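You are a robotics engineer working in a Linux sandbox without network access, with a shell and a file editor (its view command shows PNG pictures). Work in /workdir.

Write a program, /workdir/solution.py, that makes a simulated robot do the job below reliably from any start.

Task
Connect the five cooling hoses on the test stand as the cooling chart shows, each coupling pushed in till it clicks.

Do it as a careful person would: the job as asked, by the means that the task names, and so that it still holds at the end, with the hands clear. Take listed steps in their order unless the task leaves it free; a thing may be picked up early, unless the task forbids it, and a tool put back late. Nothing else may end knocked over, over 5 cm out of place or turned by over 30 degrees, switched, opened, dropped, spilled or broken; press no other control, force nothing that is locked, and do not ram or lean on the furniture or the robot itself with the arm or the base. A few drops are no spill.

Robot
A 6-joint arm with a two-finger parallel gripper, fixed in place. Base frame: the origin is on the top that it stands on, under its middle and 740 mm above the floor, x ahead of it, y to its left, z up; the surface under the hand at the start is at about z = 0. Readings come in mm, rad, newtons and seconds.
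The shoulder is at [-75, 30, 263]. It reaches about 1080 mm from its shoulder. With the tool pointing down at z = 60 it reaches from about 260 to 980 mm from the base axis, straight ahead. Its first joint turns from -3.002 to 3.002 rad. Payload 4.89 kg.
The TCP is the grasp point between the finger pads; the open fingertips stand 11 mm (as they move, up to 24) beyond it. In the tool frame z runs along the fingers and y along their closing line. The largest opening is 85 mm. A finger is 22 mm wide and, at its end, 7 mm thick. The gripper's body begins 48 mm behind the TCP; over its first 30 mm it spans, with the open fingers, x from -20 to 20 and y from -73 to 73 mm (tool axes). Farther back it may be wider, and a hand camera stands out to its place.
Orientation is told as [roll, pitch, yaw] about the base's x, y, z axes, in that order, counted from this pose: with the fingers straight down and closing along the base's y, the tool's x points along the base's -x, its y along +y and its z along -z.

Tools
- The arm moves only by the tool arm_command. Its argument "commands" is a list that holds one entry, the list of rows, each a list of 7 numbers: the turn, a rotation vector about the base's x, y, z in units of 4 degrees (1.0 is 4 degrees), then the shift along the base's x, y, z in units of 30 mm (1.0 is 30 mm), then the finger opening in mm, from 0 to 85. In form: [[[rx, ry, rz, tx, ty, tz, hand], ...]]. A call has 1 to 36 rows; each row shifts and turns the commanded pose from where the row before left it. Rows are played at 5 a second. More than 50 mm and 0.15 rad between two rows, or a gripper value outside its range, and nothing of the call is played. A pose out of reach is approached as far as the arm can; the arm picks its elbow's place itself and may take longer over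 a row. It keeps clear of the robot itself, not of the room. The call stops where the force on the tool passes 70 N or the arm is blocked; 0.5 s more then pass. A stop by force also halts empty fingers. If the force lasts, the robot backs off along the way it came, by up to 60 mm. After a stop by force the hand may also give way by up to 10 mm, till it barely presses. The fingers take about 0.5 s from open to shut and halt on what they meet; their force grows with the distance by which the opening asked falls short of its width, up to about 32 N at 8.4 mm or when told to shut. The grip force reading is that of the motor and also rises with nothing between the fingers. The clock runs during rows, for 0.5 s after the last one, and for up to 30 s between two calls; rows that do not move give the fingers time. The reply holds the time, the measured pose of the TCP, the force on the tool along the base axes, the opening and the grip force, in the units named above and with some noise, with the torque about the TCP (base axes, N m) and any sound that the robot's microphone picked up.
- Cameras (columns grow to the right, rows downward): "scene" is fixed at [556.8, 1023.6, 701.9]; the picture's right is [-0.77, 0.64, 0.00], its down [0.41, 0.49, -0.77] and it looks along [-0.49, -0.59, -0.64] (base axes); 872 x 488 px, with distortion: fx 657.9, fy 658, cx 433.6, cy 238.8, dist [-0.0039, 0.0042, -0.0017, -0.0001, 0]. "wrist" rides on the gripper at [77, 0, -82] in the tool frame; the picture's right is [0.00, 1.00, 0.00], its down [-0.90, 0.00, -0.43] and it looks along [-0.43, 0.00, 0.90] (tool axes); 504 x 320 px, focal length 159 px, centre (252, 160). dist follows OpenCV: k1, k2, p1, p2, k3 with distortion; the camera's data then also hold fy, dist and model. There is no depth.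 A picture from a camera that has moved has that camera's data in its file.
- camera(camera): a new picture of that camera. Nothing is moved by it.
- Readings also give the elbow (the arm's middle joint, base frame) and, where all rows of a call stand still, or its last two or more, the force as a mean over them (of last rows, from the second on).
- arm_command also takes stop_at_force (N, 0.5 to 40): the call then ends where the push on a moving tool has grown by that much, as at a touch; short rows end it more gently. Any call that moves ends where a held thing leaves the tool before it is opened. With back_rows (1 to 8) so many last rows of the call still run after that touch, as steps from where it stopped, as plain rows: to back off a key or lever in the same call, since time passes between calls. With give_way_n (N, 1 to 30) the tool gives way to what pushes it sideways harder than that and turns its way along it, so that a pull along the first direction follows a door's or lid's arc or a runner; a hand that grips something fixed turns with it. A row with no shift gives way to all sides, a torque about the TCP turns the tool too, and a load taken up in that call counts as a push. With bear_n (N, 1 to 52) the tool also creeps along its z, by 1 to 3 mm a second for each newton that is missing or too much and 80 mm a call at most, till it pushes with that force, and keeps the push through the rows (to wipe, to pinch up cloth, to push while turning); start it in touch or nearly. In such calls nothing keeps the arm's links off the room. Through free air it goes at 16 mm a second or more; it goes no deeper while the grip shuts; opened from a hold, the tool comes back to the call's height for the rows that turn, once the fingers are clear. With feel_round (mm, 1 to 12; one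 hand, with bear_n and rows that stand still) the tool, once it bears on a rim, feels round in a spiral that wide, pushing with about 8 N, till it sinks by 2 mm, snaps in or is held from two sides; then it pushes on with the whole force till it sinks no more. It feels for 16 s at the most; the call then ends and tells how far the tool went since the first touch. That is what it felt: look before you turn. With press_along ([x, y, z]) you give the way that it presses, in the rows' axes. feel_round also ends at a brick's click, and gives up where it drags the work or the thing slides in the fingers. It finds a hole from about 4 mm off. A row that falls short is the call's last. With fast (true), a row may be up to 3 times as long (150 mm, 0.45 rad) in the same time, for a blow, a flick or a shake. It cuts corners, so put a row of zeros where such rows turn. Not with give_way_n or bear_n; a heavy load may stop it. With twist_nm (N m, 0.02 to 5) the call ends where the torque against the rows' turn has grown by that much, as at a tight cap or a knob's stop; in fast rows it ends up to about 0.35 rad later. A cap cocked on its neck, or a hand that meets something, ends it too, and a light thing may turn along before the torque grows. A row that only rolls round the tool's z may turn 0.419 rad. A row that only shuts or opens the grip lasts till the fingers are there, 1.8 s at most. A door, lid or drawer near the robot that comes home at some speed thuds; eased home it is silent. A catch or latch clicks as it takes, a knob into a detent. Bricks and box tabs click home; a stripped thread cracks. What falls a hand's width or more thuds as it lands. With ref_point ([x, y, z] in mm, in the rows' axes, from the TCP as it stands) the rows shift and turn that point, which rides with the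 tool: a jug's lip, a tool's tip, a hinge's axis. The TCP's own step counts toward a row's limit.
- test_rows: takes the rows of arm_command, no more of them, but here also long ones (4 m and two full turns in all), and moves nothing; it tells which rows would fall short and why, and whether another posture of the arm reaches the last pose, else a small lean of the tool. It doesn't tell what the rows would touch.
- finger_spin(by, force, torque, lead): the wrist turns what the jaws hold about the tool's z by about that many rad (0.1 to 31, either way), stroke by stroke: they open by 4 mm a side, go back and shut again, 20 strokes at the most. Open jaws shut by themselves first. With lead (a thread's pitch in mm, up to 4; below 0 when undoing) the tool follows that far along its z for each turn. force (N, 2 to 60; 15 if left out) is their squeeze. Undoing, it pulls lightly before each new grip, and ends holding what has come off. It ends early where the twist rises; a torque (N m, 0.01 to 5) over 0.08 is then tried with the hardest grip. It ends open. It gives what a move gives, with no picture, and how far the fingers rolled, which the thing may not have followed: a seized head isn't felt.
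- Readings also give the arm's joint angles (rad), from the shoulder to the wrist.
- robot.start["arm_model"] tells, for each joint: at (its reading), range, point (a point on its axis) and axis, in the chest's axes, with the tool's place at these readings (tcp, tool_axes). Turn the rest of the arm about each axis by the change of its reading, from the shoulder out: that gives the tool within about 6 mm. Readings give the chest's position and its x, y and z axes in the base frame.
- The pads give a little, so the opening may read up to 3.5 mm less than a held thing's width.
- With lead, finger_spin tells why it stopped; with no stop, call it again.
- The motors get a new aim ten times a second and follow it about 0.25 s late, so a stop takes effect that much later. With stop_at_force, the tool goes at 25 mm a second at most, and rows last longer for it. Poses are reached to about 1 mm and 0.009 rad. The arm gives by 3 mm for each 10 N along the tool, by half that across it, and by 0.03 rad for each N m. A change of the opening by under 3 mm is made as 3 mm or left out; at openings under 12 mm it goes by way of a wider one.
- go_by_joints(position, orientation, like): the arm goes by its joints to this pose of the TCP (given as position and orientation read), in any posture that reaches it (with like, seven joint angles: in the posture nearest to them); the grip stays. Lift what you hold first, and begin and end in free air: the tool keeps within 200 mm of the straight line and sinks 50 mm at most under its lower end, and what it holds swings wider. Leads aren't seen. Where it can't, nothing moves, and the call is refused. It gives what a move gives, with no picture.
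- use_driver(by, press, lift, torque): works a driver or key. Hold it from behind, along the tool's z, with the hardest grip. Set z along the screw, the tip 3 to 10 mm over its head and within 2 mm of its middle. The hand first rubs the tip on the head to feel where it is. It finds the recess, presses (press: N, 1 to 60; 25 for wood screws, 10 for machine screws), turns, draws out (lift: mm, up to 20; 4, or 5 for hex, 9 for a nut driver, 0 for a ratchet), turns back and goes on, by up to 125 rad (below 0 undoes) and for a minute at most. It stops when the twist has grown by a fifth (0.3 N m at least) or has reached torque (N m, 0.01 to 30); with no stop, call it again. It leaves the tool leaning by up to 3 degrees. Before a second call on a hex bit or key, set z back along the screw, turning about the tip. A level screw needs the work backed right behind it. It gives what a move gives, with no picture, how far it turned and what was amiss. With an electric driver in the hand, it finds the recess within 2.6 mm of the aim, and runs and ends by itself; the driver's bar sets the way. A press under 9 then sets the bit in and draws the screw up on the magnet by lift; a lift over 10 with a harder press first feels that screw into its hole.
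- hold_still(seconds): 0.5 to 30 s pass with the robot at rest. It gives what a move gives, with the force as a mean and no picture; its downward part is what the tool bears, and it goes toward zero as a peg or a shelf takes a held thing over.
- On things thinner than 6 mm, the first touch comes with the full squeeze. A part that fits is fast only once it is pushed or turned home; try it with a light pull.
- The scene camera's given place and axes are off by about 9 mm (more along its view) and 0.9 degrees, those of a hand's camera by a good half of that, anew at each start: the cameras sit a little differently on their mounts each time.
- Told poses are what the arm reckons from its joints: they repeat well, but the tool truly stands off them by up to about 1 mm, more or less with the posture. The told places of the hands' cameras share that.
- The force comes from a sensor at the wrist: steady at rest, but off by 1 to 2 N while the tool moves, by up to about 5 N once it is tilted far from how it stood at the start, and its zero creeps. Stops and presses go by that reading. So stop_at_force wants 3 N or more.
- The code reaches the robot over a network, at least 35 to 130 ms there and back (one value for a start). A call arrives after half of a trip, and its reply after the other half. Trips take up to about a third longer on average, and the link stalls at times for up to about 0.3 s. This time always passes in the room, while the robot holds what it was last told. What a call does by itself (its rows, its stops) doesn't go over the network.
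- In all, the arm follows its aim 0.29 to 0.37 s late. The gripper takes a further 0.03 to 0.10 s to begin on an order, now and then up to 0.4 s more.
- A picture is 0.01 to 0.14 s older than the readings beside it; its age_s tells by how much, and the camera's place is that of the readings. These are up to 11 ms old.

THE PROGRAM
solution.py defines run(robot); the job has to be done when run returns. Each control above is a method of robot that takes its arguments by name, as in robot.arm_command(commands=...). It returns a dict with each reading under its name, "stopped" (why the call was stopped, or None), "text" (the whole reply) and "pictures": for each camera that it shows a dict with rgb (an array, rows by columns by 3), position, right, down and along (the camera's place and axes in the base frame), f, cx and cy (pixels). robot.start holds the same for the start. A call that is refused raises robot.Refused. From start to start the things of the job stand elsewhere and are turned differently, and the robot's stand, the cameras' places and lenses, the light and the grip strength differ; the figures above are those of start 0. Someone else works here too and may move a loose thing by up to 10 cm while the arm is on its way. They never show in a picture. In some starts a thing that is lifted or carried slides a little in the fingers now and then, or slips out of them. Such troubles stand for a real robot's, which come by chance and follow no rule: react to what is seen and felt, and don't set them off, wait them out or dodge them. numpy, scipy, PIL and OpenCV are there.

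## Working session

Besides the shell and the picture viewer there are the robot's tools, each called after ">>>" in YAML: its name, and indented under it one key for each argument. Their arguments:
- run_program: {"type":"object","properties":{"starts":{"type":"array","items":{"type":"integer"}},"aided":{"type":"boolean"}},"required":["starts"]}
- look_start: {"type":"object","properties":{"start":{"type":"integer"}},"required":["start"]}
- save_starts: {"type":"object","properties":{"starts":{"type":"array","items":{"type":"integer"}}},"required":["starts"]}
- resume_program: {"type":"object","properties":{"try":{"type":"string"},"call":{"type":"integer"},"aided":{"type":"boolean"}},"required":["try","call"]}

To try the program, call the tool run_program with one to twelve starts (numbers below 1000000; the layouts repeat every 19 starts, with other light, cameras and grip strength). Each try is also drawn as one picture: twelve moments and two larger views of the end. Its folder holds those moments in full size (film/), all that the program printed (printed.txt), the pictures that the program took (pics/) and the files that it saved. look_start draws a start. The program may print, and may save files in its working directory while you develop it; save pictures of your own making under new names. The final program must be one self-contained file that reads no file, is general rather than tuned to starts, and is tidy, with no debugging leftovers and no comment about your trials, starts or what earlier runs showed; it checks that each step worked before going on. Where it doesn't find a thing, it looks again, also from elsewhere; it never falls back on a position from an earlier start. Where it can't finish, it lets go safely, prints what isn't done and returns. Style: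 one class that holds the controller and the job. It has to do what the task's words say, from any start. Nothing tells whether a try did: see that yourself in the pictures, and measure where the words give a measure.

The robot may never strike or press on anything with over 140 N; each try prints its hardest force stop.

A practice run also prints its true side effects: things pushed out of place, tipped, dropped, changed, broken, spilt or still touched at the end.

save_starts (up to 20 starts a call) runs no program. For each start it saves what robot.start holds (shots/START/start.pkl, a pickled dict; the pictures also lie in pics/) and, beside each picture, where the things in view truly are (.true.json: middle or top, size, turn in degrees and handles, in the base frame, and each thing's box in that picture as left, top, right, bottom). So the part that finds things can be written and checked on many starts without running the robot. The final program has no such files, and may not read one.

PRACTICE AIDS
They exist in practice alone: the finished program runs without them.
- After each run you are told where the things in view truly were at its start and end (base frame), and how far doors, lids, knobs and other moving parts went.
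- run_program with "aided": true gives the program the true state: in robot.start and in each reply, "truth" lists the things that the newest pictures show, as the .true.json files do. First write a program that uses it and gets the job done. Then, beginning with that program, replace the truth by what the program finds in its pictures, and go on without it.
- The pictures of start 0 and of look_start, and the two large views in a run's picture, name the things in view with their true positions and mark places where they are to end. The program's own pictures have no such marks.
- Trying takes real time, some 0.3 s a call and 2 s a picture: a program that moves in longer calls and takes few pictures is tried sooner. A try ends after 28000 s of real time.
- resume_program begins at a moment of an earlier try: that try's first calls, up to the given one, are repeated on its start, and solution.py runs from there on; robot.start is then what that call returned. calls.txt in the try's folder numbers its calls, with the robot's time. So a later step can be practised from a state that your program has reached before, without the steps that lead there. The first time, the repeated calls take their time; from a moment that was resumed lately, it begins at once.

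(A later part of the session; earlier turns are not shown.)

View /workdir/v/sc0.png

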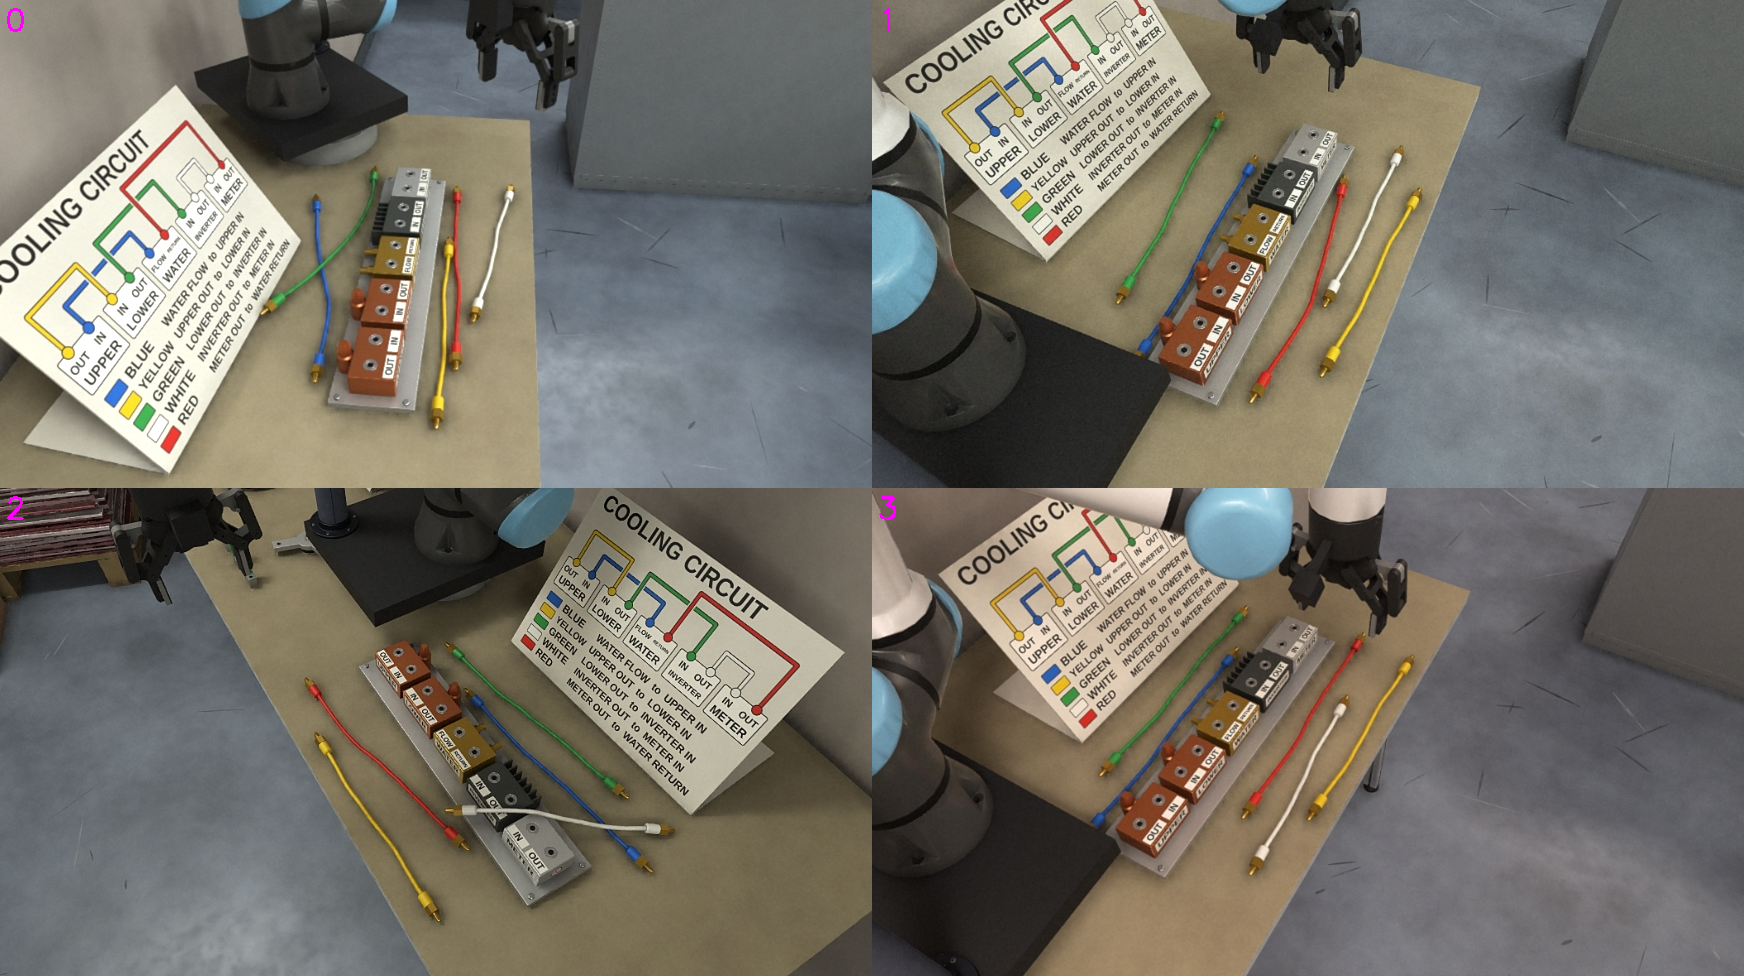

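View /workdir/v/sc1.png

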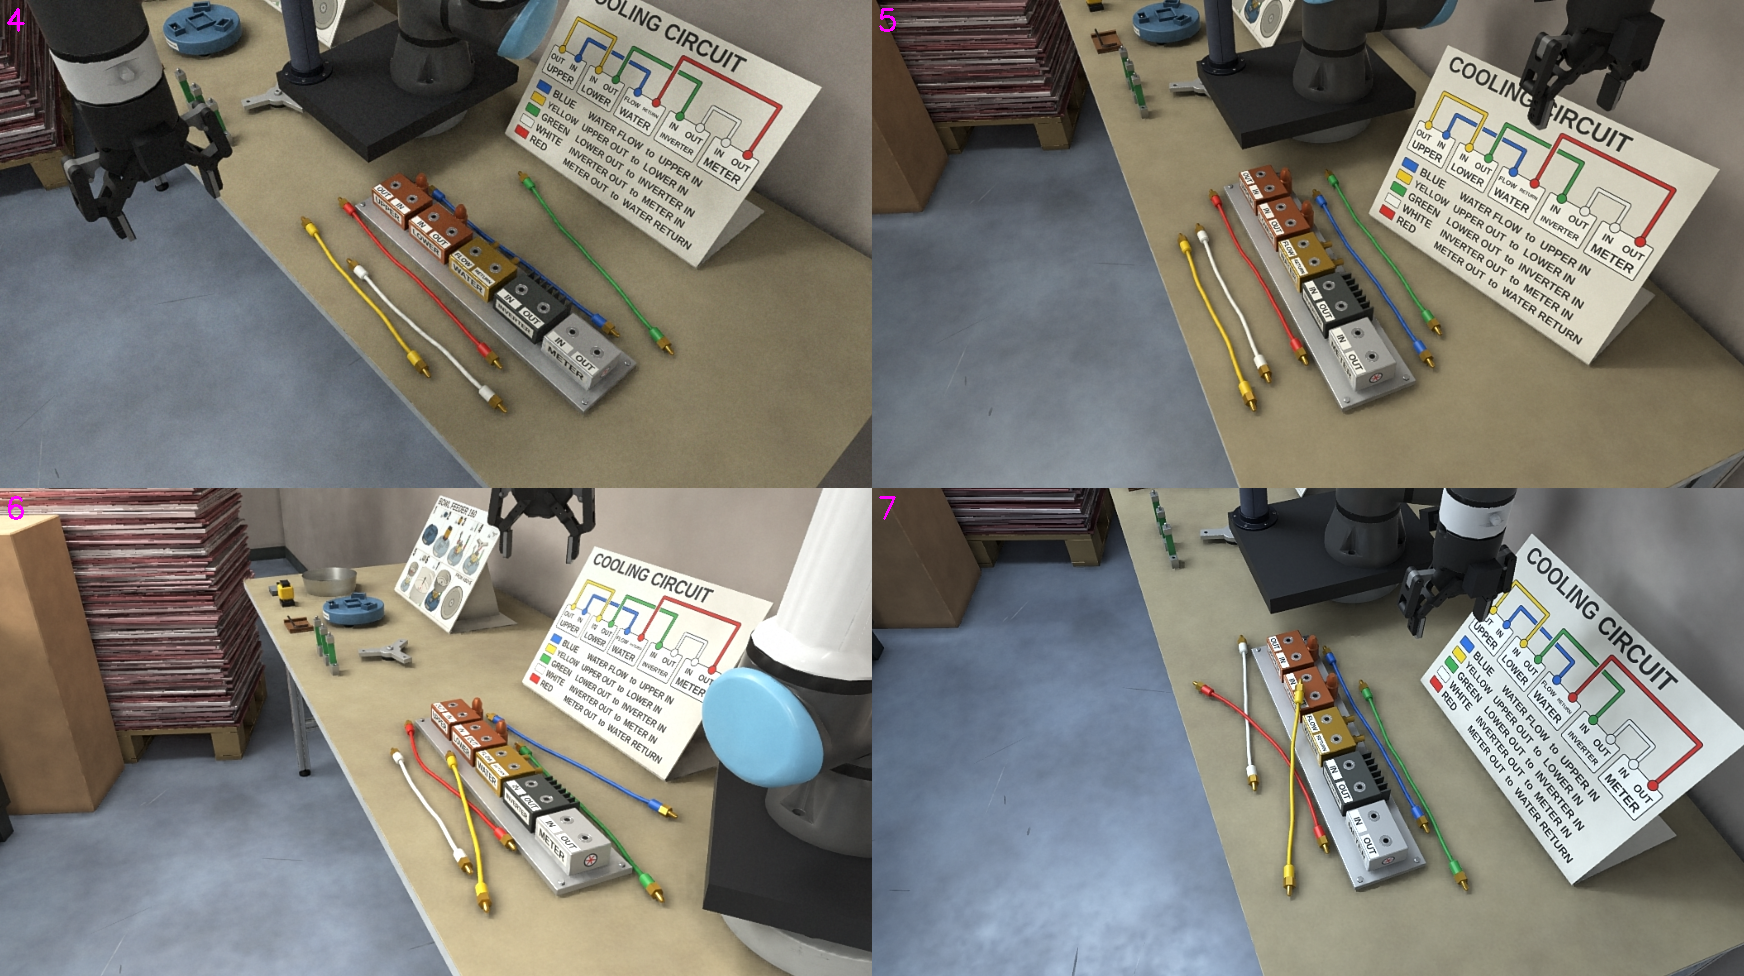

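View /workdir/v/sc2.png

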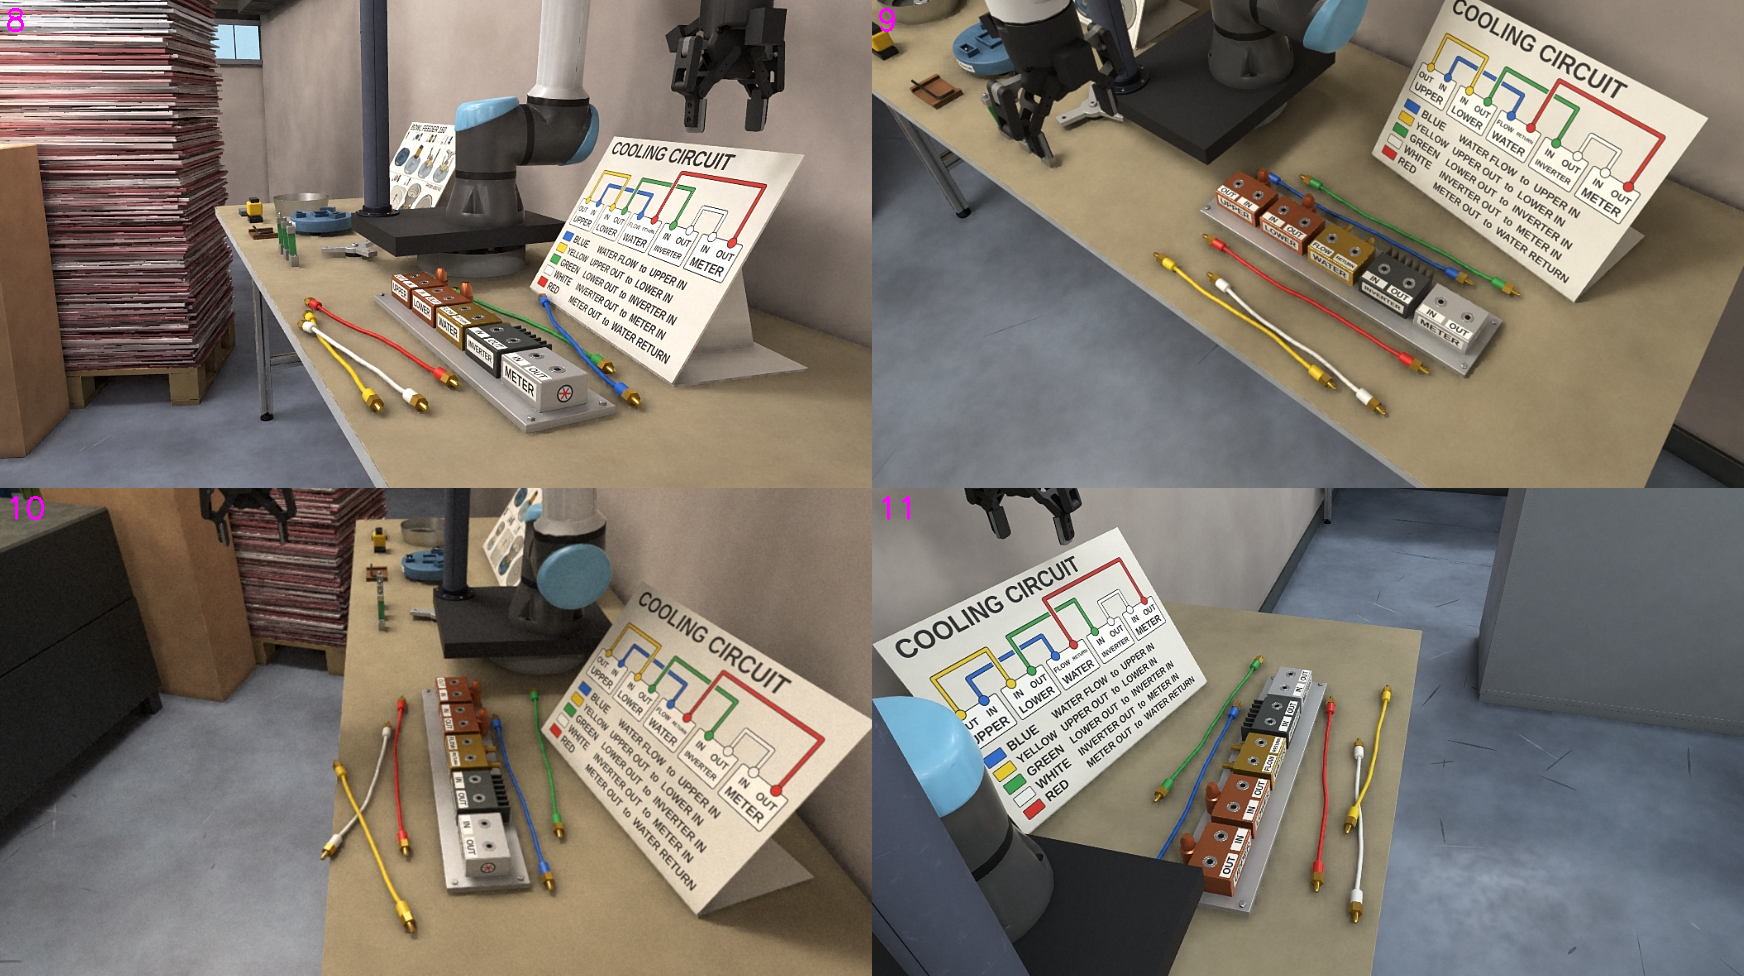

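View /workdir/v/sc3.png

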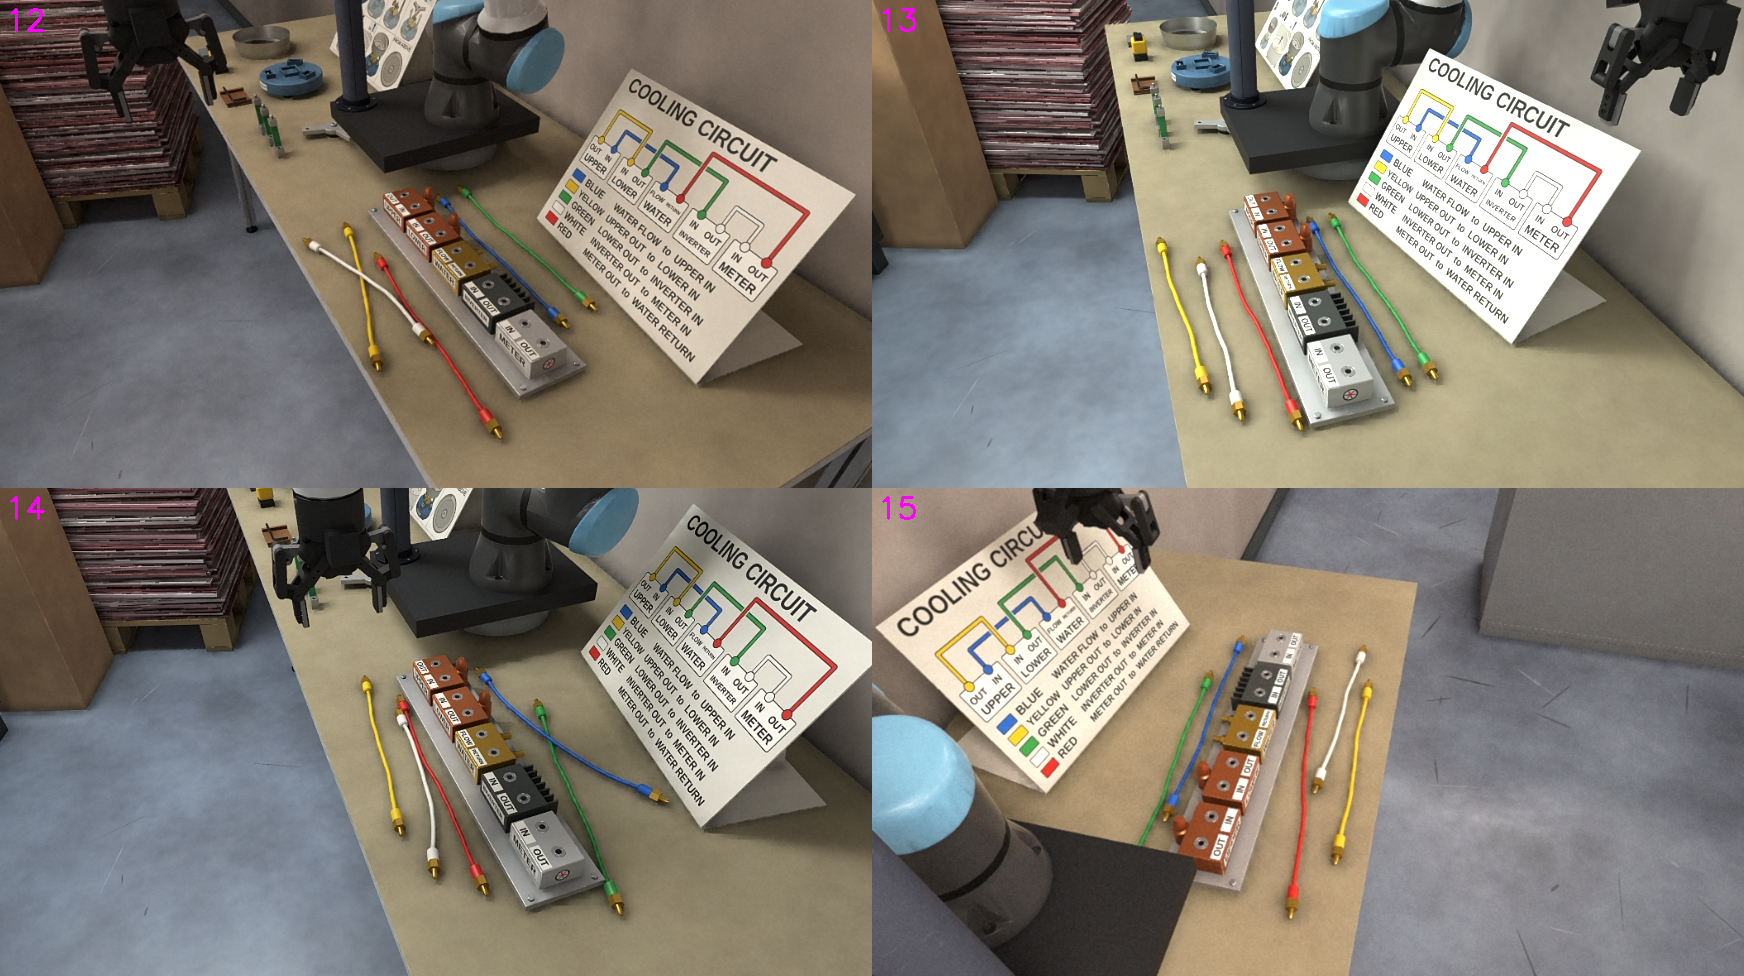

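View /workdir/v/sc4.png

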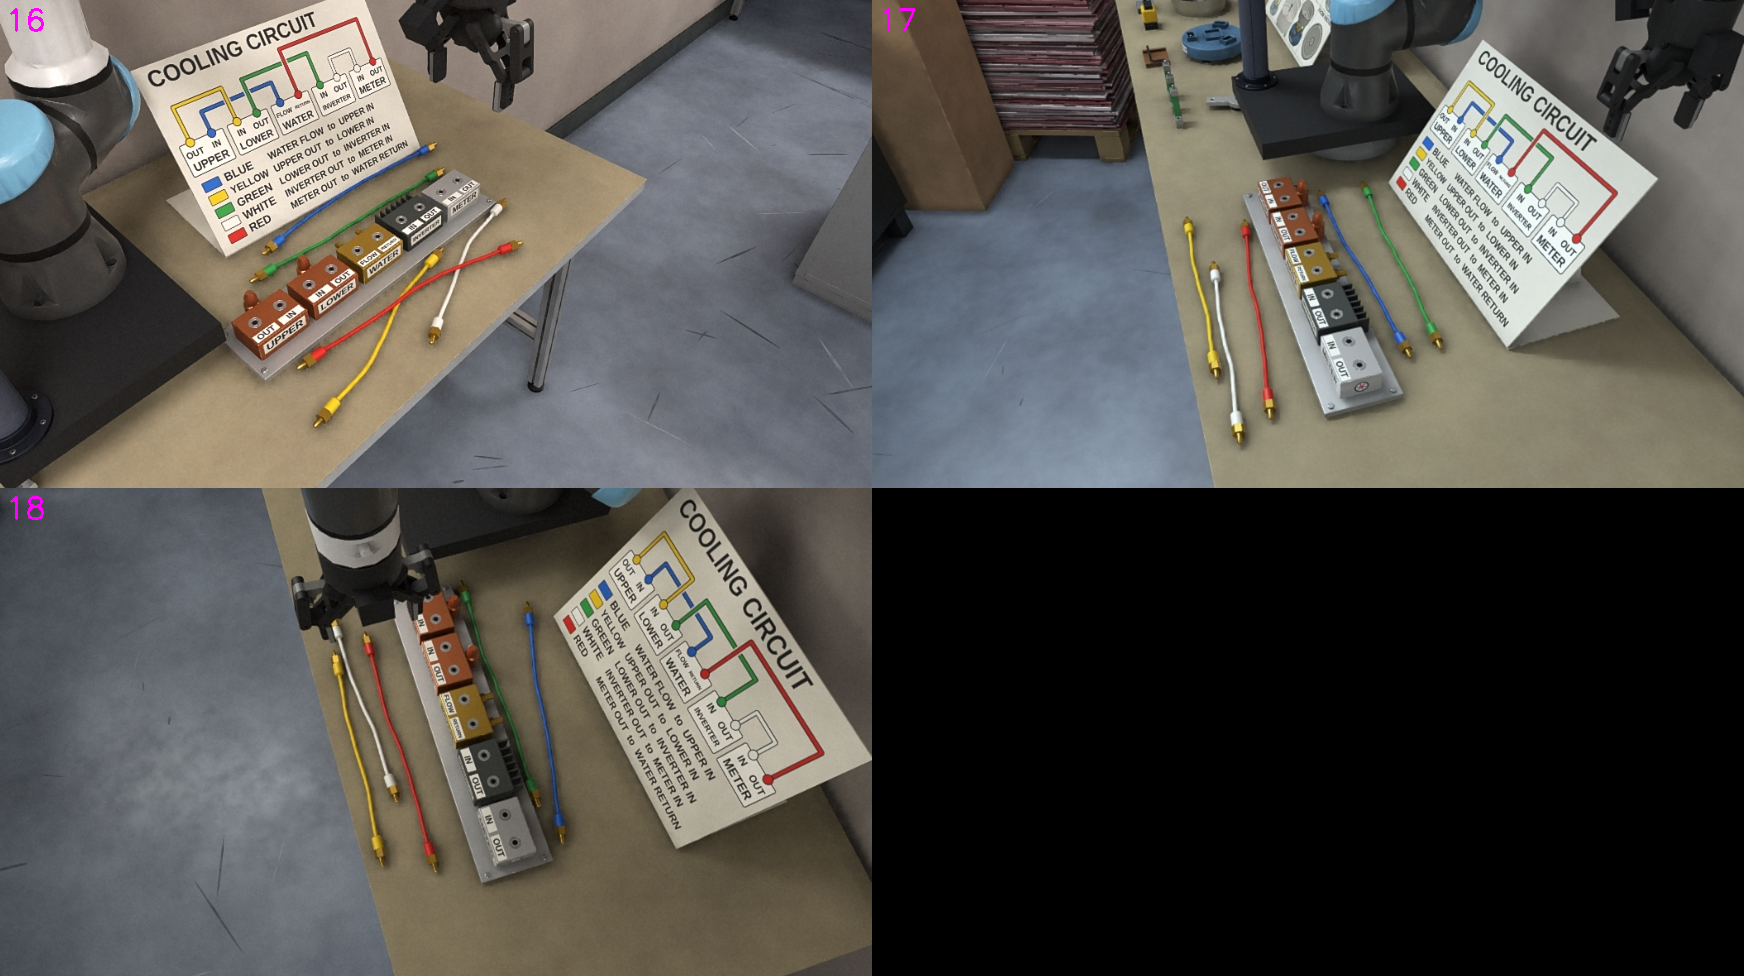

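View /workdir/v/wr.png

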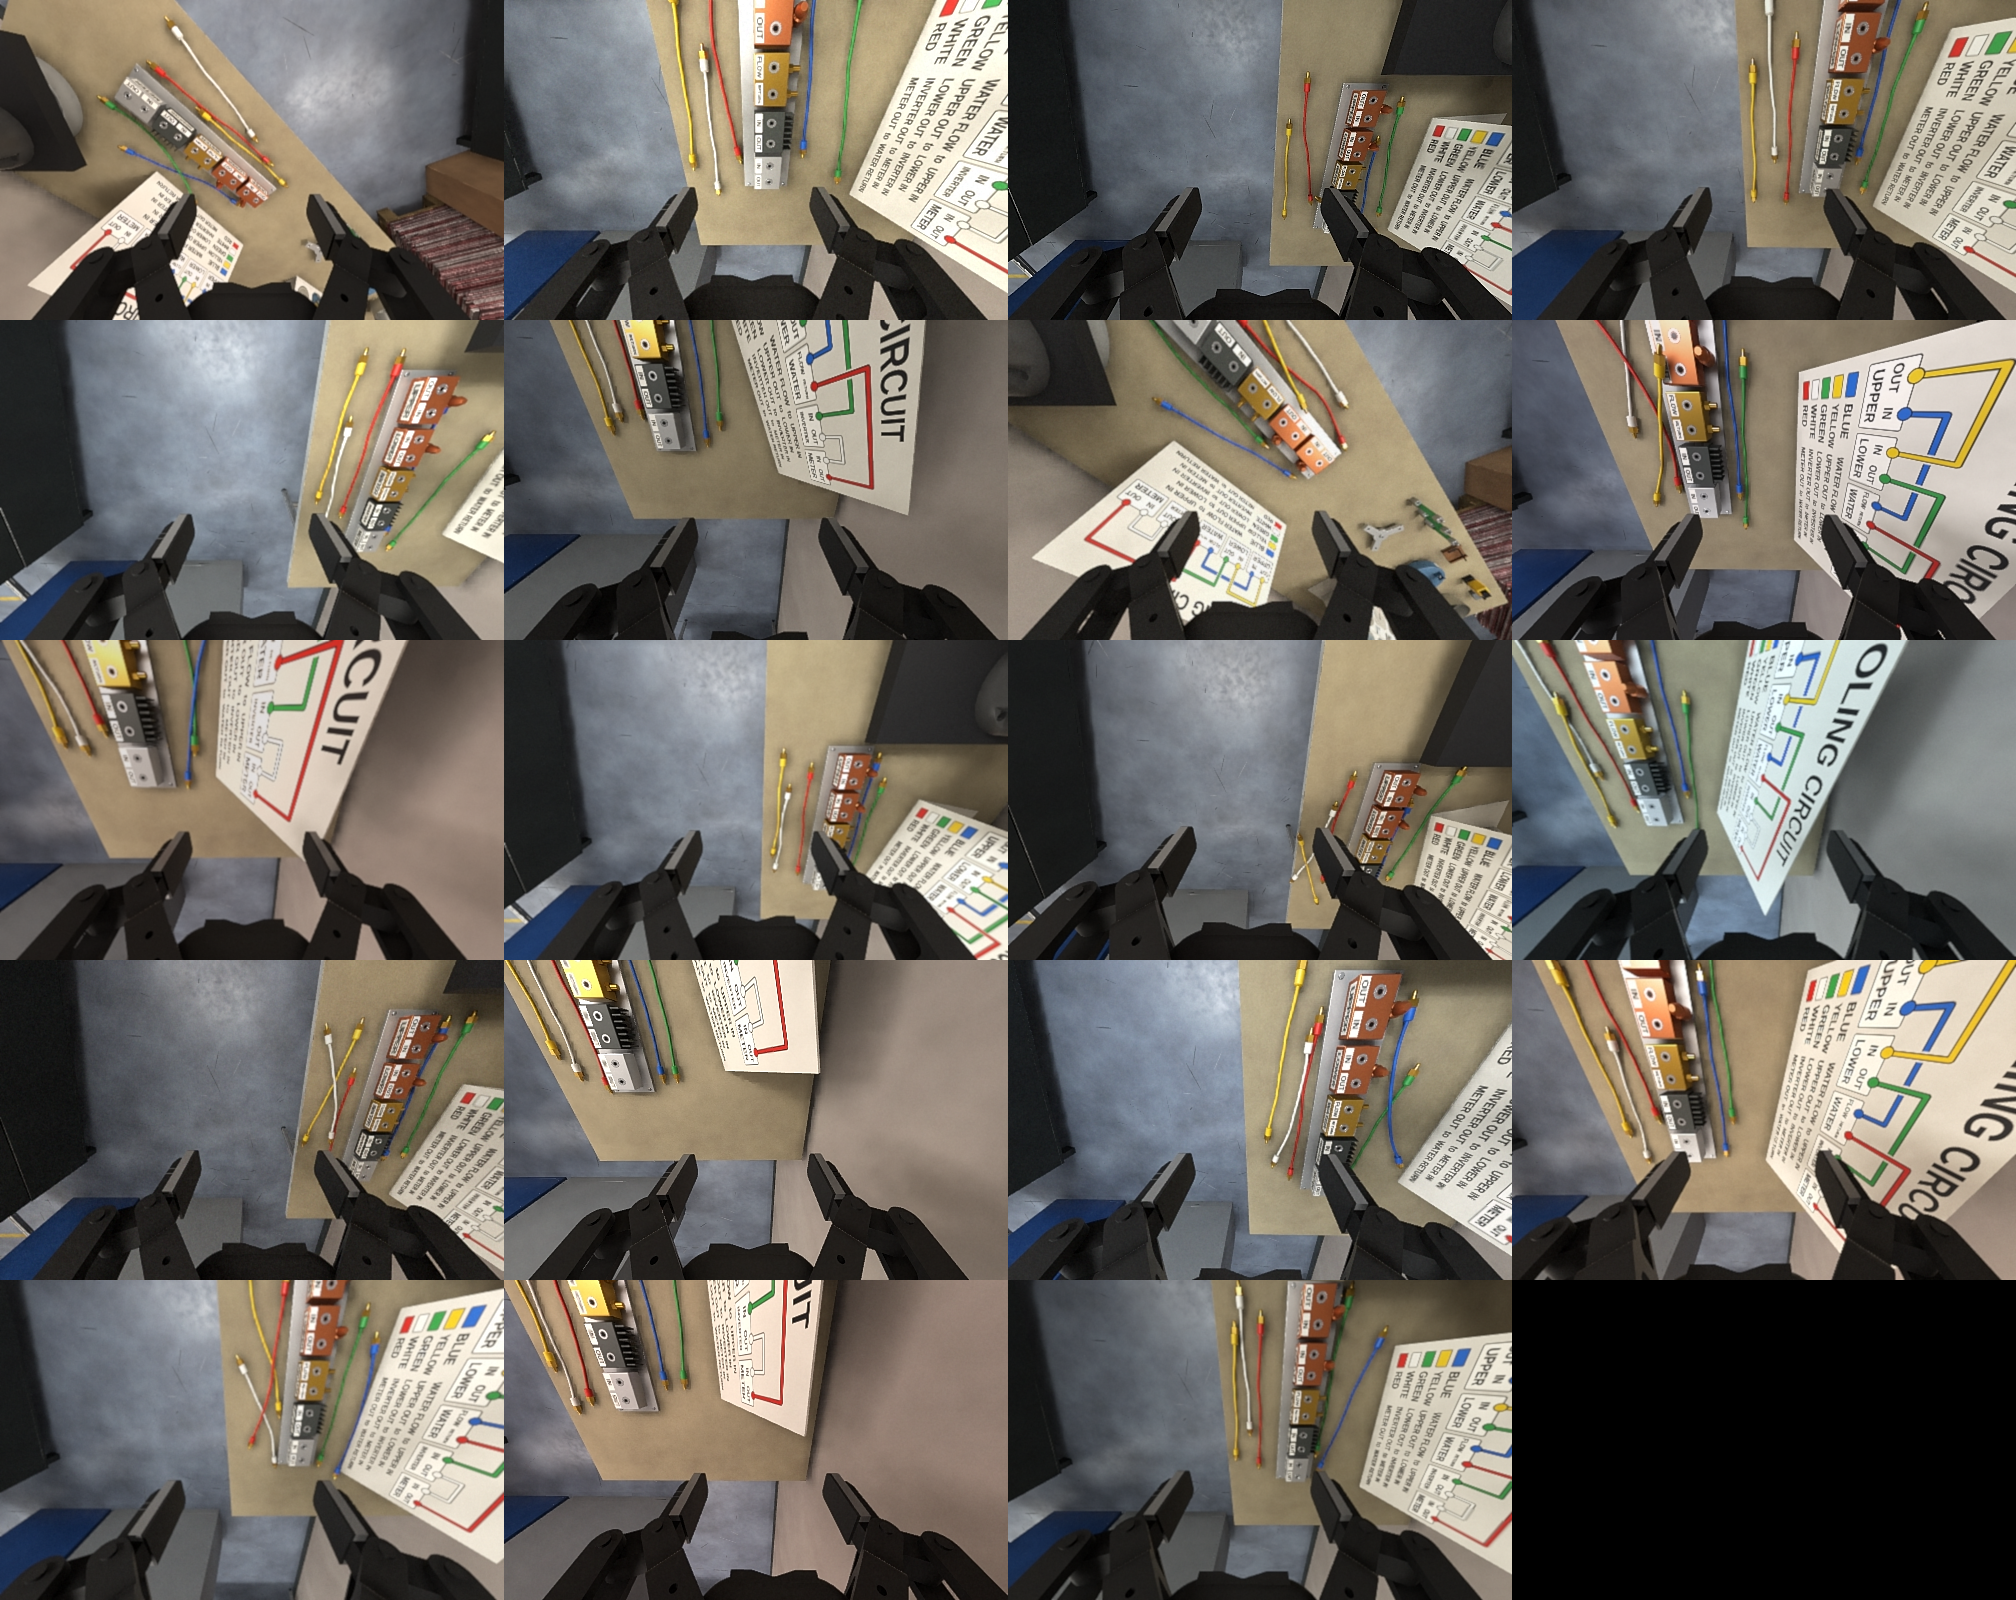

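```bash
cd /workdir && python3 -c "
import json
for i in range(19):
    T=json.load(open(f'shots/{i}/pics/000_scene.true.json'))['things']
    W=json.load(open(f'shots/{i}/pics/000_wrist.true.json'))['things']
    print(i,len(T),len(W), set(t['name'] for t in T+W if 'hose' not in t['name'] and 'coupling' not in t['name']))
    for t in T:
        if 'coupling' in t['name']: print('   ',t['name'],t['centre'],t.get('yaw'),t.get('tilt'),t.get('foot_top_z'), end=';')
    print()
"
```

```text
0 15 15 set()
    blue coupling [323.0, 500.0, 7.0] 33.0 90 [0.0, 15.0];    blue coupling [132.0, 191.0, 7.0] 55.0 90 [0.0, 15.0];    yellow coupling [246.0, 654.0, 7.0] 65.0 90 [0.0, 15.0];    yellow coupling [30.0, 424.0, 7.0] 63.0 90 [0.0, 15.0];    green coupling [313.0, 359.0, 7.0] 106.0 90 [-4.0, 18.0];    green coupling [3.0, 184.0, 7.0] -43.0 90 [-4.0, 18.0];    white coupling [91.0, 556.0, 7.0] 119.0 90 [0.0, 15.0];    white coupling [-148.0, 383.0, 7.0] 122.0 90 [0.0, 15.0];    red coupling [169.0, 602.0, 7.0] 56.0 90 [0.0, 15.0];    red coupling [-72.0, 328.0, 7.0] 51.0 90 [0.0, 15.0];
1 16 16 {'cooling chart'}
    blue coupling [188.0, -137.0, 7.0] -171.0 90 [0.0, 15.0];    blue coupling [553.0, -120.0, 7.0] -172.0 90 [0.0, 15.0];    yellow coupling [273.0, -365.0, 7.0] -151.0 90 [0.0, 15.0];    yellow coupling [587.0, -385.0, 7.0] -151.0 90 [0.0, 15.0];    green coupling [266.0, -64.0, 7.0] -166.0 90 [0.0, 15.0];    green coupling [629.0, -22.0, 7.0] -162.0 90 [0.0, 15.0];    white coupling [371.0, -328.0, 7.0] -171.0 90 [0.0, 15.0];    white coupling [666.0, -331.0, 7.0] -126.0 90 [0.0, 15.0];    red coupling [206.0, -298.0, 7.0] 176.0 90 [0.0, 15.0];    red coupling [568.0, -272.0, 7.0] -163.0 90 [0.0, 15.0];
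2 15 15 set()
    blue coupling [320.0, -128.0, 7.0] -167.0 90 [0.0, 15.0];    blue coupling [682.0, -86.0, 7.0] -168.0 90 [0.0, 15.0];    yellow coupling [274.0, -382.0, 7.0] -148.0 90 [0.0, 15.0];    yellow coupling [589.0, -372.0, 7.0] -148.0 90 [0.0, 15.0];    green coupling [216.0, -100.0, 7.0] -163.0 90 [0.0, 15.0];    green coupling [576.0, -38.0, 7.0] -159.0 90 [0.0, 15.0];    white coupling [661.0, -30.0, 9.0] -27.0 81 [-6.0, 23.0];    white coupling [500.0, -269.0, 38.0] 138.0 80 [23.0, 53.0];    red coupling [164.0, -347.0, 7.0] -179.0 90 [0.0, 15.0];    red coupling [523.0, -288.0, 7.0] -166.0 90 [0.0, 15.0];
3 15 15 set()
    blue coupling [177.0, -128.0, 7.0] -173.0 90 [0.0, 15.0];    blue coupling [542.0, -122.0, 7.0] -174.0 90 [0.0, 15.0];    yellow coupling [355.0, -384.0, 7.0] -148.0 90 [0.0, 15.0];    yellow coupling [670.0, -388.0, 7.0] -148.0 90 [0.0, 15.0];    green coupling [270.0, -82.0, 7.0] -172.0 90 [0.0, 15.0];    green coupling [635.0, -82.0, 7.0] -169.0 90 [0.0, 15.0];    white coupling [246.0, -355.0, 7.0] -86.0 90 [0.0, 15.0];    white coupling [540.0, -333.0, 7.0] -83.0 90 [0.0, 15.0];    red coupling [313.0, -302.0, 7.0] -172.0 90 [0.0, 15.0];    red coupling [678.0, -295.0, 7.0] -175.0 90 [0.0, 15.0];
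4 15 15 set()
    blue coupling [224.0, -138.0, 7.0] -173.0 90 [0.0, 15.0];    blue coupling [589.0, -133.0, 7.0] -174.0 90 [0.0, 15.0];    yellow coupling [151.0, -342.0, 7.0] -153.0 90 [0.0, 15.0];    yellow coupling [465.0, -373.0, 7.0] -153.0 90 [0.0, 15.0];    green coupling [304.0, 1.0, 7.0] 172.0 90 [0.0, 15.0];    green coupling [657.0, -94.0, 7.0] 176.0 90 [0.0, 15.0];    white coupling [272.0, -336.0, 7.0] -89.0 90 [0.0, 15.0];    white coupling [567.0, -334.0, 7.0] -87.0 90 [0.0, 15.0];    red coupling [153.0, -269.0, 7.0] -176.0 90 [0.0, 15.0];    red coupling [518.0, -292.0, 7.0] -180.0 90 [0.0, 15.0];
5 16 16 {'cooling chart'}
    blue coupling [257.0, -115.0, 7.0] -174.0 90 [0.0, 15.0];    blue coupling [622.0, -116.0, 7.0] -175.0 90 [0.0, 15.0];    yellow coupling [275.0, -364.0, 7.0] -148.0 90 [0.0, 15.0];    yellow coupling [590.0, -364.0, 7.0] -147.0 90 [0.0, 15.0];    green coupling [213.0, -72.0, 7.0] -173.0 90 [0.0, 15.0];    green coupling [578.0, -77.0, 7.0] -170.0 90 [0.0, 15.0];    white coupling [263.0, -331.0, 7.0] -46.0 90 [0.0, 15.0];    white coupling [558.0, -331.0, 7.0] -52.0 90 [0.0, 15.0];    red coupling [186.0, -283.0, 7.0] -171.0 90 [0.0, 15.0];    red coupling [551.0, -274.0, 7.0] -175.0 90 [0.0, 15.0];
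6 16 16 {'cooling chart'}
    blue coupling [330.0, 502.0, 7.0] 61.0 90 [0.0, 15.0];    blue coupling [146.0, 187.0, 7.0] 62.0 90 [0.0, 15.0];    yellow coupling [149.0, 516.0, 17.0] -58.0 92 [6.0, 29.0];    yellow coupling [-126.0, 363.0, 7.0] 118.0 91 [-4.0, 19.0];    green coupling [239.0, 424.0, 7.0] 55.0 90 [0.0, 15.0];    green coupling [-32.0, 181.0, 7.0] 39.0 90 [0.0, 15.0];    white coupling [142.0, 610.0, 7.0] 50.0 90 [0.0, 15.0];    white coupling [-73.0, 408.0, 7.0] 50.0 90 [0.0, 15.0];    red coupling [242.0, 633.0, 7.0] 13.0 90 [0.0, 15.0];    red coupling [-7.0, 373.0, 7.0] 32.0 90 [0.0, 15.0];
7 16 16 {'cooling chart'}
    blue coupling [223.0, -132.0, 7.0] -173.0 90 [0.0, 15.0];    blue coupling [588.0, -125.0, 7.0] -174.0 90 [0.0, 15.0];    yellow coupling [329.0, -225.0, 57.0] 150.0 105 [44.0, 71.0];    yellow coupling [613.0, -342.0, 7.0] 164.0 90 [0.0, 15.0];    green coupling [323.0, -103.0, 7.0] -174.0 90 [0.0, 15.0];    green coupling [688.0, -114.0, 7.0] -170.0 90 [0.0, 15.0];    white coupling [146.0, -271.0, 7.0] -157.0 90 [0.0, 15.0];    white coupling [433.0, -339.0, 7.0] -160.0 90 [0.0, 15.0];    red coupling [226.0, -366.0, 8.0] 119.0 86 [-4.0, 20.0];    red coupling [570.0, -275.0, 7.0] -91.0 91 [-4.0, 19.0];
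8 16 16 {'cooling chart'}
    blue coupling [290.0, -9.0, 7.0] 83.0 90 [0.0, 15.0];    blue coupling [637.0, -118.0, 7.0] -143.0 90 [0.0, 15.0];    yellow coupling [226.0, -382.0, 7.0] -176.0 90 [0.0, 15.0];    yellow coupling [541.0, -381.0, 7.0] -179.0 90 [0.0, 15.0];    green coupling [196.0, -122.0, 7.0] -157.0 90 [0.0, 15.0];    green coupling [556.0, -90.0, 7.0] 119.0 90 [0.0, 15.0];    white coupling [269.0, -397.0, 8.0] 28.0 85 [-1.0, 18.0];    white coupling [558.0, -338.0, 7.0] -163.0 90 [0.0, 15.0];    red coupling [161.0, -364.0, 7.0] -153.0 90 [0.0, 15.0];    red coupling [516.0, -283.0, 7.0] -153.0 90 [0.0, 15.0];
9 15 15 set()
    blue coupling [203.0, -130.0, 7.0] -172.0 90 [0.0, 15.0];    blue coupling [568.0, -119.0, 7.0] -173.0 90 [0.0, 15.0];    yellow coupling [193.0, -368.0, 7.0] -171.0 90 [0.0, 15.0];    yellow coupling [507.0, -379.0, 7.0] 175.0 90 [0.0, 15.0];    green coupling [267.0, -96.0, 7.0] -172.0 90 [0.0, 15.0];    green coupling [632.0, -94.0, 7.0] -168.0 90 [0.0, 15.0];    white coupling [284.0, -346.0, 7.0] 174.0 90 [0.0, 15.0];    white coupling [578.0, -368.0, 7.0] 176.0 90 [0.0, 15.0];    red coupling [227.0, -294.0, 7.0] -171.0 90 [0.0, 15.0];    red coupling [592.0, -286.0, 7.0] -175.0 90 [0.0, 15.0];
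10 16 16 {'green leaf spring'}
    blue coupling [280.0, -132.0, 7.0] -173.0 90 [0.0, 15.0];    blue coupling [645.0, -125.0, 7.0] -174.0 90 [0.0, 15.0];    yellow coupling [395.0, -411.0, 7.0] -69.0 90 [-4.0, 18.0];    yellow coupling [695.0, -314.0, 7.0] 108.0 90 [-4.0, 18.0];    green coupling [192.0, -43.0, 7.0] -179.0 90 [0.0, 15.0];    green coupling [554.0, -87.0, 7.0] -176.0 90 [0.0, 15.0];    white coupling [291.0, -330.0, 7.0] -148.0 90 [0.0, 15.0];    white coupling [571.0, -415.0, 7.0] -117.0 90 [0.0, 15.0];    red coupling [207.0, -301.0, 7.0] -179.0 90 [0.0, 15.0];    red coupling [571.0, -311.0, 7.0] -162.0 90 [0.0, 15.0];
11 15 15 {'cooling chart'}
    blue coupling [548.0, -119.0, 7.0] -175.0 90 [0.0, 15.0];    yellow coupling [338.0, -356.0, 9.0] -63.0 86 [-1.0, 19.0];    yellow coupling [653.0, -369.0, 7.0] 135.0 90 [0.0, 15.0];    green coupling [335.0, -75.0, 7.0] -178.0 90 [0.0, 15.0];    green coupling [698.0, -115.0, 7.0] -175.0 90 [0.0, 15.0];    white coupling [203.0, -385.0, 7.0] -171.0 90 [0.0, 15.0];    white coupling [495.0, -343.0, 7.0] -59.0 90 [0.0, 15.0];    red coupling [236.0, -330.0, 7.0] -165.0 90 [0.0, 15.0];    red coupling [597.0, -278.0, 7.0] -168.0 90 [0.0, 15.0];
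12 15 15 set()
    blue coupling [198.0, -120.0, 7.0] -175.0 90 [0.0, 15.0];    blue coupling [563.0, -125.0, 7.0] -176.0 90 [0.0, 15.0];    yellow coupling [202.0, -315.0, 7.0] -161.0 90 [0.0, 15.0];    yellow coupling [506.0, -396.0, 7.0] -172.0 90 [0.0, 15.0];    green coupling [188.0, -68.0, 7.0] -172.0 90 [0.0, 15.0];    green coupling [553.0, -65.0, 7.0] -168.0 90 [0.0, 15.0];    white coupling [212.0, -386.0, 8.0] 109.0 89 [-4.0, 19.0];    white coupling [497.0, -316.0, 7.0] -83.0 90 [-4.0, 18.0];    red coupling [309.0, -301.0, 7.0] -178.0 90 [0.0, 15.0];    red coupling [674.0, -314.0, 7.0] -179.0 90 [0.0, 15.0];
13 16 16 {'cooling chart'}
    blue coupling [245.0, -130.0, 7.0] -172.0 90 [0.0, 15.0];    blue coupling [610.0, -120.0, 7.0] -173.0 90 [0.0, 15.0];    yellow coupling [234.0, -387.0, 7.0] -145.0 90 [0.0, 15.0];    yellow coupling [549.0, -371.0, 7.0] -144.0 90 [0.0, 15.0];    green coupling [244.0, -90.0, 7.0] -171.0 90 [0.0, 15.0];    green coupling [609.0, -82.0, 7.0] -168.0 90 [0.0, 15.0];    white coupling [308.0, -334.0, 7.0] -91.0 90 [0.0, 15.0];    white coupling [603.0, -337.0, 7.0] -88.0 90 [0.0, 15.0];    red coupling [272.0, -288.0, 7.0] -170.0 90 [0.0, 15.0];    red coupling [637.0, -273.0, 7.0] -174.0 90 [0.0, 15.0];
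14 15 15 set()
    blue coupling [212.0, -118.0, 7.0] -84.0 90 [-4.0, 18.0];    blue coupling [554.0, -9.0, 7.0] 120.0 90 [-4.0, 18.0];    yellow coupling [163.0, -313.0, 7.0] -177.0 90 [0.0, 15.0];    yellow coupling [475.0, -359.0, 7.0] -173.0 90 [0.0, 15.0];    green coupling [327.0, -70.0, 7.0] 169.0 90 [0.0, 15.0];    green coupling [682.0, -153.0, 7.0] 170.0 90 [0.0, 15.0];    white coupling [266.0, -286.0, 8.0] 86.0 90 [-3.0, 19.0];    white coupling [555.0, -339.0, 7.0] -107.0 91 [-4.0, 19.0];    red coupling [235.0, -273.0, 7.0] -178.0 90 [0.0, 15.0];    red coupling [599.0, -294.0, 7.0] 176.0 90 [0.0, 15.0];
15 15 15 {'cooling chart'}
    blue coupling [266.0, -126.0, 7.0] -173.0 90 [0.0, 15.0];    blue coupling [631.0, -120.0, 7.0] -174.0 90 [0.0, 15.0];    yellow coupling [252.0, -372.0, 7.0] -146.0 90 [0.0, 15.0];    yellow coupling [567.0, -364.0, 7.0] -145.0 90 [0.0, 15.0];    green coupling [530.0, -94.0, 7.0] -166.0 90 [0.0, 15.0];    white coupling [359.0, -322.0, 7.0] -93.0 90 [0.0, 15.0];    white coupling [653.0, -340.0, 7.0] -90.0 90 [0.0, 15.0];    red coupling [165.0, -329.0, 7.0] -164.0 90 [0.0, 15.0];    red coupling [527.0, -277.0, 7.0] -168.0 90 [0.0, 15.0];
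16 15 15 set()
    blue coupling [330.0, -64.0, 7.0] 99.0 90 [-4.0, 18.0];    blue coupling [693.0, -66.0, 7.0] -96.0 91 [-4.0, 19.0];    yellow coupling [186.0, -355.0, 7.0] 148.0 90 [0.0, 15.0];    yellow coupling [487.0, -270.0, 7.0] -83.0 90 [0.0, 15.0];    green coupling [281.0, -102.0, 7.0] -171.0 90 [0.0, 15.0];    green coupling [645.0, -130.0, 7.0] -180.0 90 [0.0, 15.0];    white coupling [376.0, -369.0, 7.0] -132.0 90 [0.0, 15.0];    white coupling [651.0, -269.0, 7.0] 165.0 90 [0.0, 15.0];    red coupling [228.0, -277.0, 7.0] -20.0 90 [0.0, 15.0];    red coupling [585.0, -344.0, 8.0] -18.0 87 [-1.0, 16.0];
17 16 16 {'cooling chart'}
    blue coupling [213.0, -122.0, 7.0] -173.0 90 [0.0, 15.0];    blue coupling [578.0, -116.0, 7.0] -174.0 90 [0.0, 15.0];    yellow coupling [219.0, -370.0, 7.0] -150.0 90 [0.0, 15.0];    yellow coupling [534.0, -382.0, 7.0] -149.0 90 [0.0, 15.0];    green coupling [211.0, -37.0, 7.0] -177.0 90 [0.0, 15.0];    green coupling [575.0, -67.0, 7.0] -173.0 90 [0.0, 15.0];    white coupling [347.0, -347.0, 7.0] -94.0 90 [0.0, 15.0];    white coupling [641.0, -372.0, 7.0] -92.0 90 [0.0, 15.0];    red coupling [256.0, -276.0, 7.0] 180.0 90 [0.0, 15.0];    red coupling [618.0, -325.0, 7.0] 176.0 90 [0.0, 15.0];
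18 15 15 set()
    blue coupling [258.0, -42.0, 7.0] 173.0 90 [0.0, 15.0];    blue coupling [614.0, -122.0, 7.0] 173.0 90 [0.0, 15.0];    yellow coupling [252.0, -372.0, 7.0] -150.0 90 [0.0, 15.0];    yellow coupling [567.0, -388.0, 7.0] -150.0 90 [0.0, 15.0];    green coupling [187.0, -132.0, 7.0] -174.0 90 [0.0, 15.0];    green coupling [552.0, -141.0, 7.0] -170.0 90 [0.0, 15.0];    white coupling [187.0, -358.0, 7.0] -86.0 90 [0.0, 15.0];    white coupling [482.0, -343.0, 7.0] -84.0 90 [0.0, 15.0];    red coupling [233.0, -314.0, 7.0] -173.0 90 [0.0, 15.0];    red coupling [598.0, -317.0, 7.0] -177.0 90 [0.0, 15.0];
```

```bash
mkdir -p /workdir/dev && cd /workdir && cat > dev/base.py <<'EOF'
import numpy as np, cv2, pickle, time, os, sys
from scipy.spatial.transform import Rotation as Rot
R0=np.diag([-1.,1.,-1.])
def unit(v):
    v=np.asarray(v,float); return v/np.linalg.norm(v)
class B:
    def __init__(s,robot):
        s.r=robot; s.log=[]; s.take(robot.start); s.cp=s.p.copy(); s.cR=s.R.copy(); s.w=85.
    def take(s,o):
        s.o=o; s.p=np.array(o['position'],float); s.R=Rot.from_euler('xyz',o['orientation']).as_matrix()@R0
        s.log.append(o); return o
    def rows(s,p,R,w,step=45,ang=0.14):
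        d=np.asarray(p,float)-s.p; rv=Rot.from_matrix(R@s.R.T).as_rotvec()
        n=max(1,int(np.ceil(max(np.linalg.norm(d)/step,np.linalg.norm(rv)/ang))))
        return [list(np.degrees(rv/n)/4)+list(d/n/30)+[w]]*n
    def go(s,p,R=None,w=None,step=45,ang=0.14,**k):
        if R is None: R=s.R
        if w is not None: s.w=w
        rows=s.rows(p,R,s.w,step,ang)
        while rows:
            o=s.take(s.r.arm_command(commands=[[[float(x) for x in r] for r in rows[:36]]],**k)); rows=rows[36:]
            if o['stopped']: print('STOP',o['stopped']); break
        print('go',np.round(p,1),'->',s.p,'angerr',round(np.linalg.norm(Rot.from_matrix(R@s.R.T).as_rotvec()),3),'F',o['force'],'w',o['width'],o['grasp_force'],'t',o['time'])
        return o
    def grip(s,w):
        s.w=w
        o=s.take(s.r.arm_command(commands=[[[0,0,0,0,0,0,w]]])); print('grip',o['width'],o['grasp_force'],o['force']); return o
    def cam(s,c):
        o=s.r.camera(camera=c); o['_p']=s.p.copy(); o['_R']=s.R.copy(); s.log.append(o); return o
    def save(s): pickle.dump(s.log,open('log.pkl','wb'))
def frame(z,x):
    z=unit(z); x=np.asarray(x,float); x=unit(x-z*(x@z)); return np.column_stack([x,np.cross(z,x),z])
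EOF
cat dev/base.py > solution.py && cat >> solution.py <<'EOF'
def run(robot):
    b=B(robot)
    print(os.getcwd(), sys.executable, [m for m in dir(robot) if not m.startswith('_')])
    try:
        o=b.go([450,-200,250]); print(o['text']); print(o.keys(), list(o['pictures']))
        o=b.cam('wrist'); print(o['text'], o.keys())
        R=frame([-0.43,0,-0.9],[-1,0,0])
        for x in (300,420,540):
            b.go([x,-200,100],R); b.cam('wrist')
        b.go([500,-200,150],R)
        R=frame([0,0.7,-0.7],[0,-1,-1])
        print(robot.test_rows(commands=[b.rows([450,-260,150],R,85)])['text'])
        b.go([450,-260,150],R); b.cam('wrist'); b.cam('scene')
        b.go([450,-260,90],R); b.cam('wrist'); b.cam('scene')
        b.go([280,-260,90],R); b.cam('wrist'); b.cam('scene')
    finally:
        b.save()
EOF
```

```text
(no output)
```

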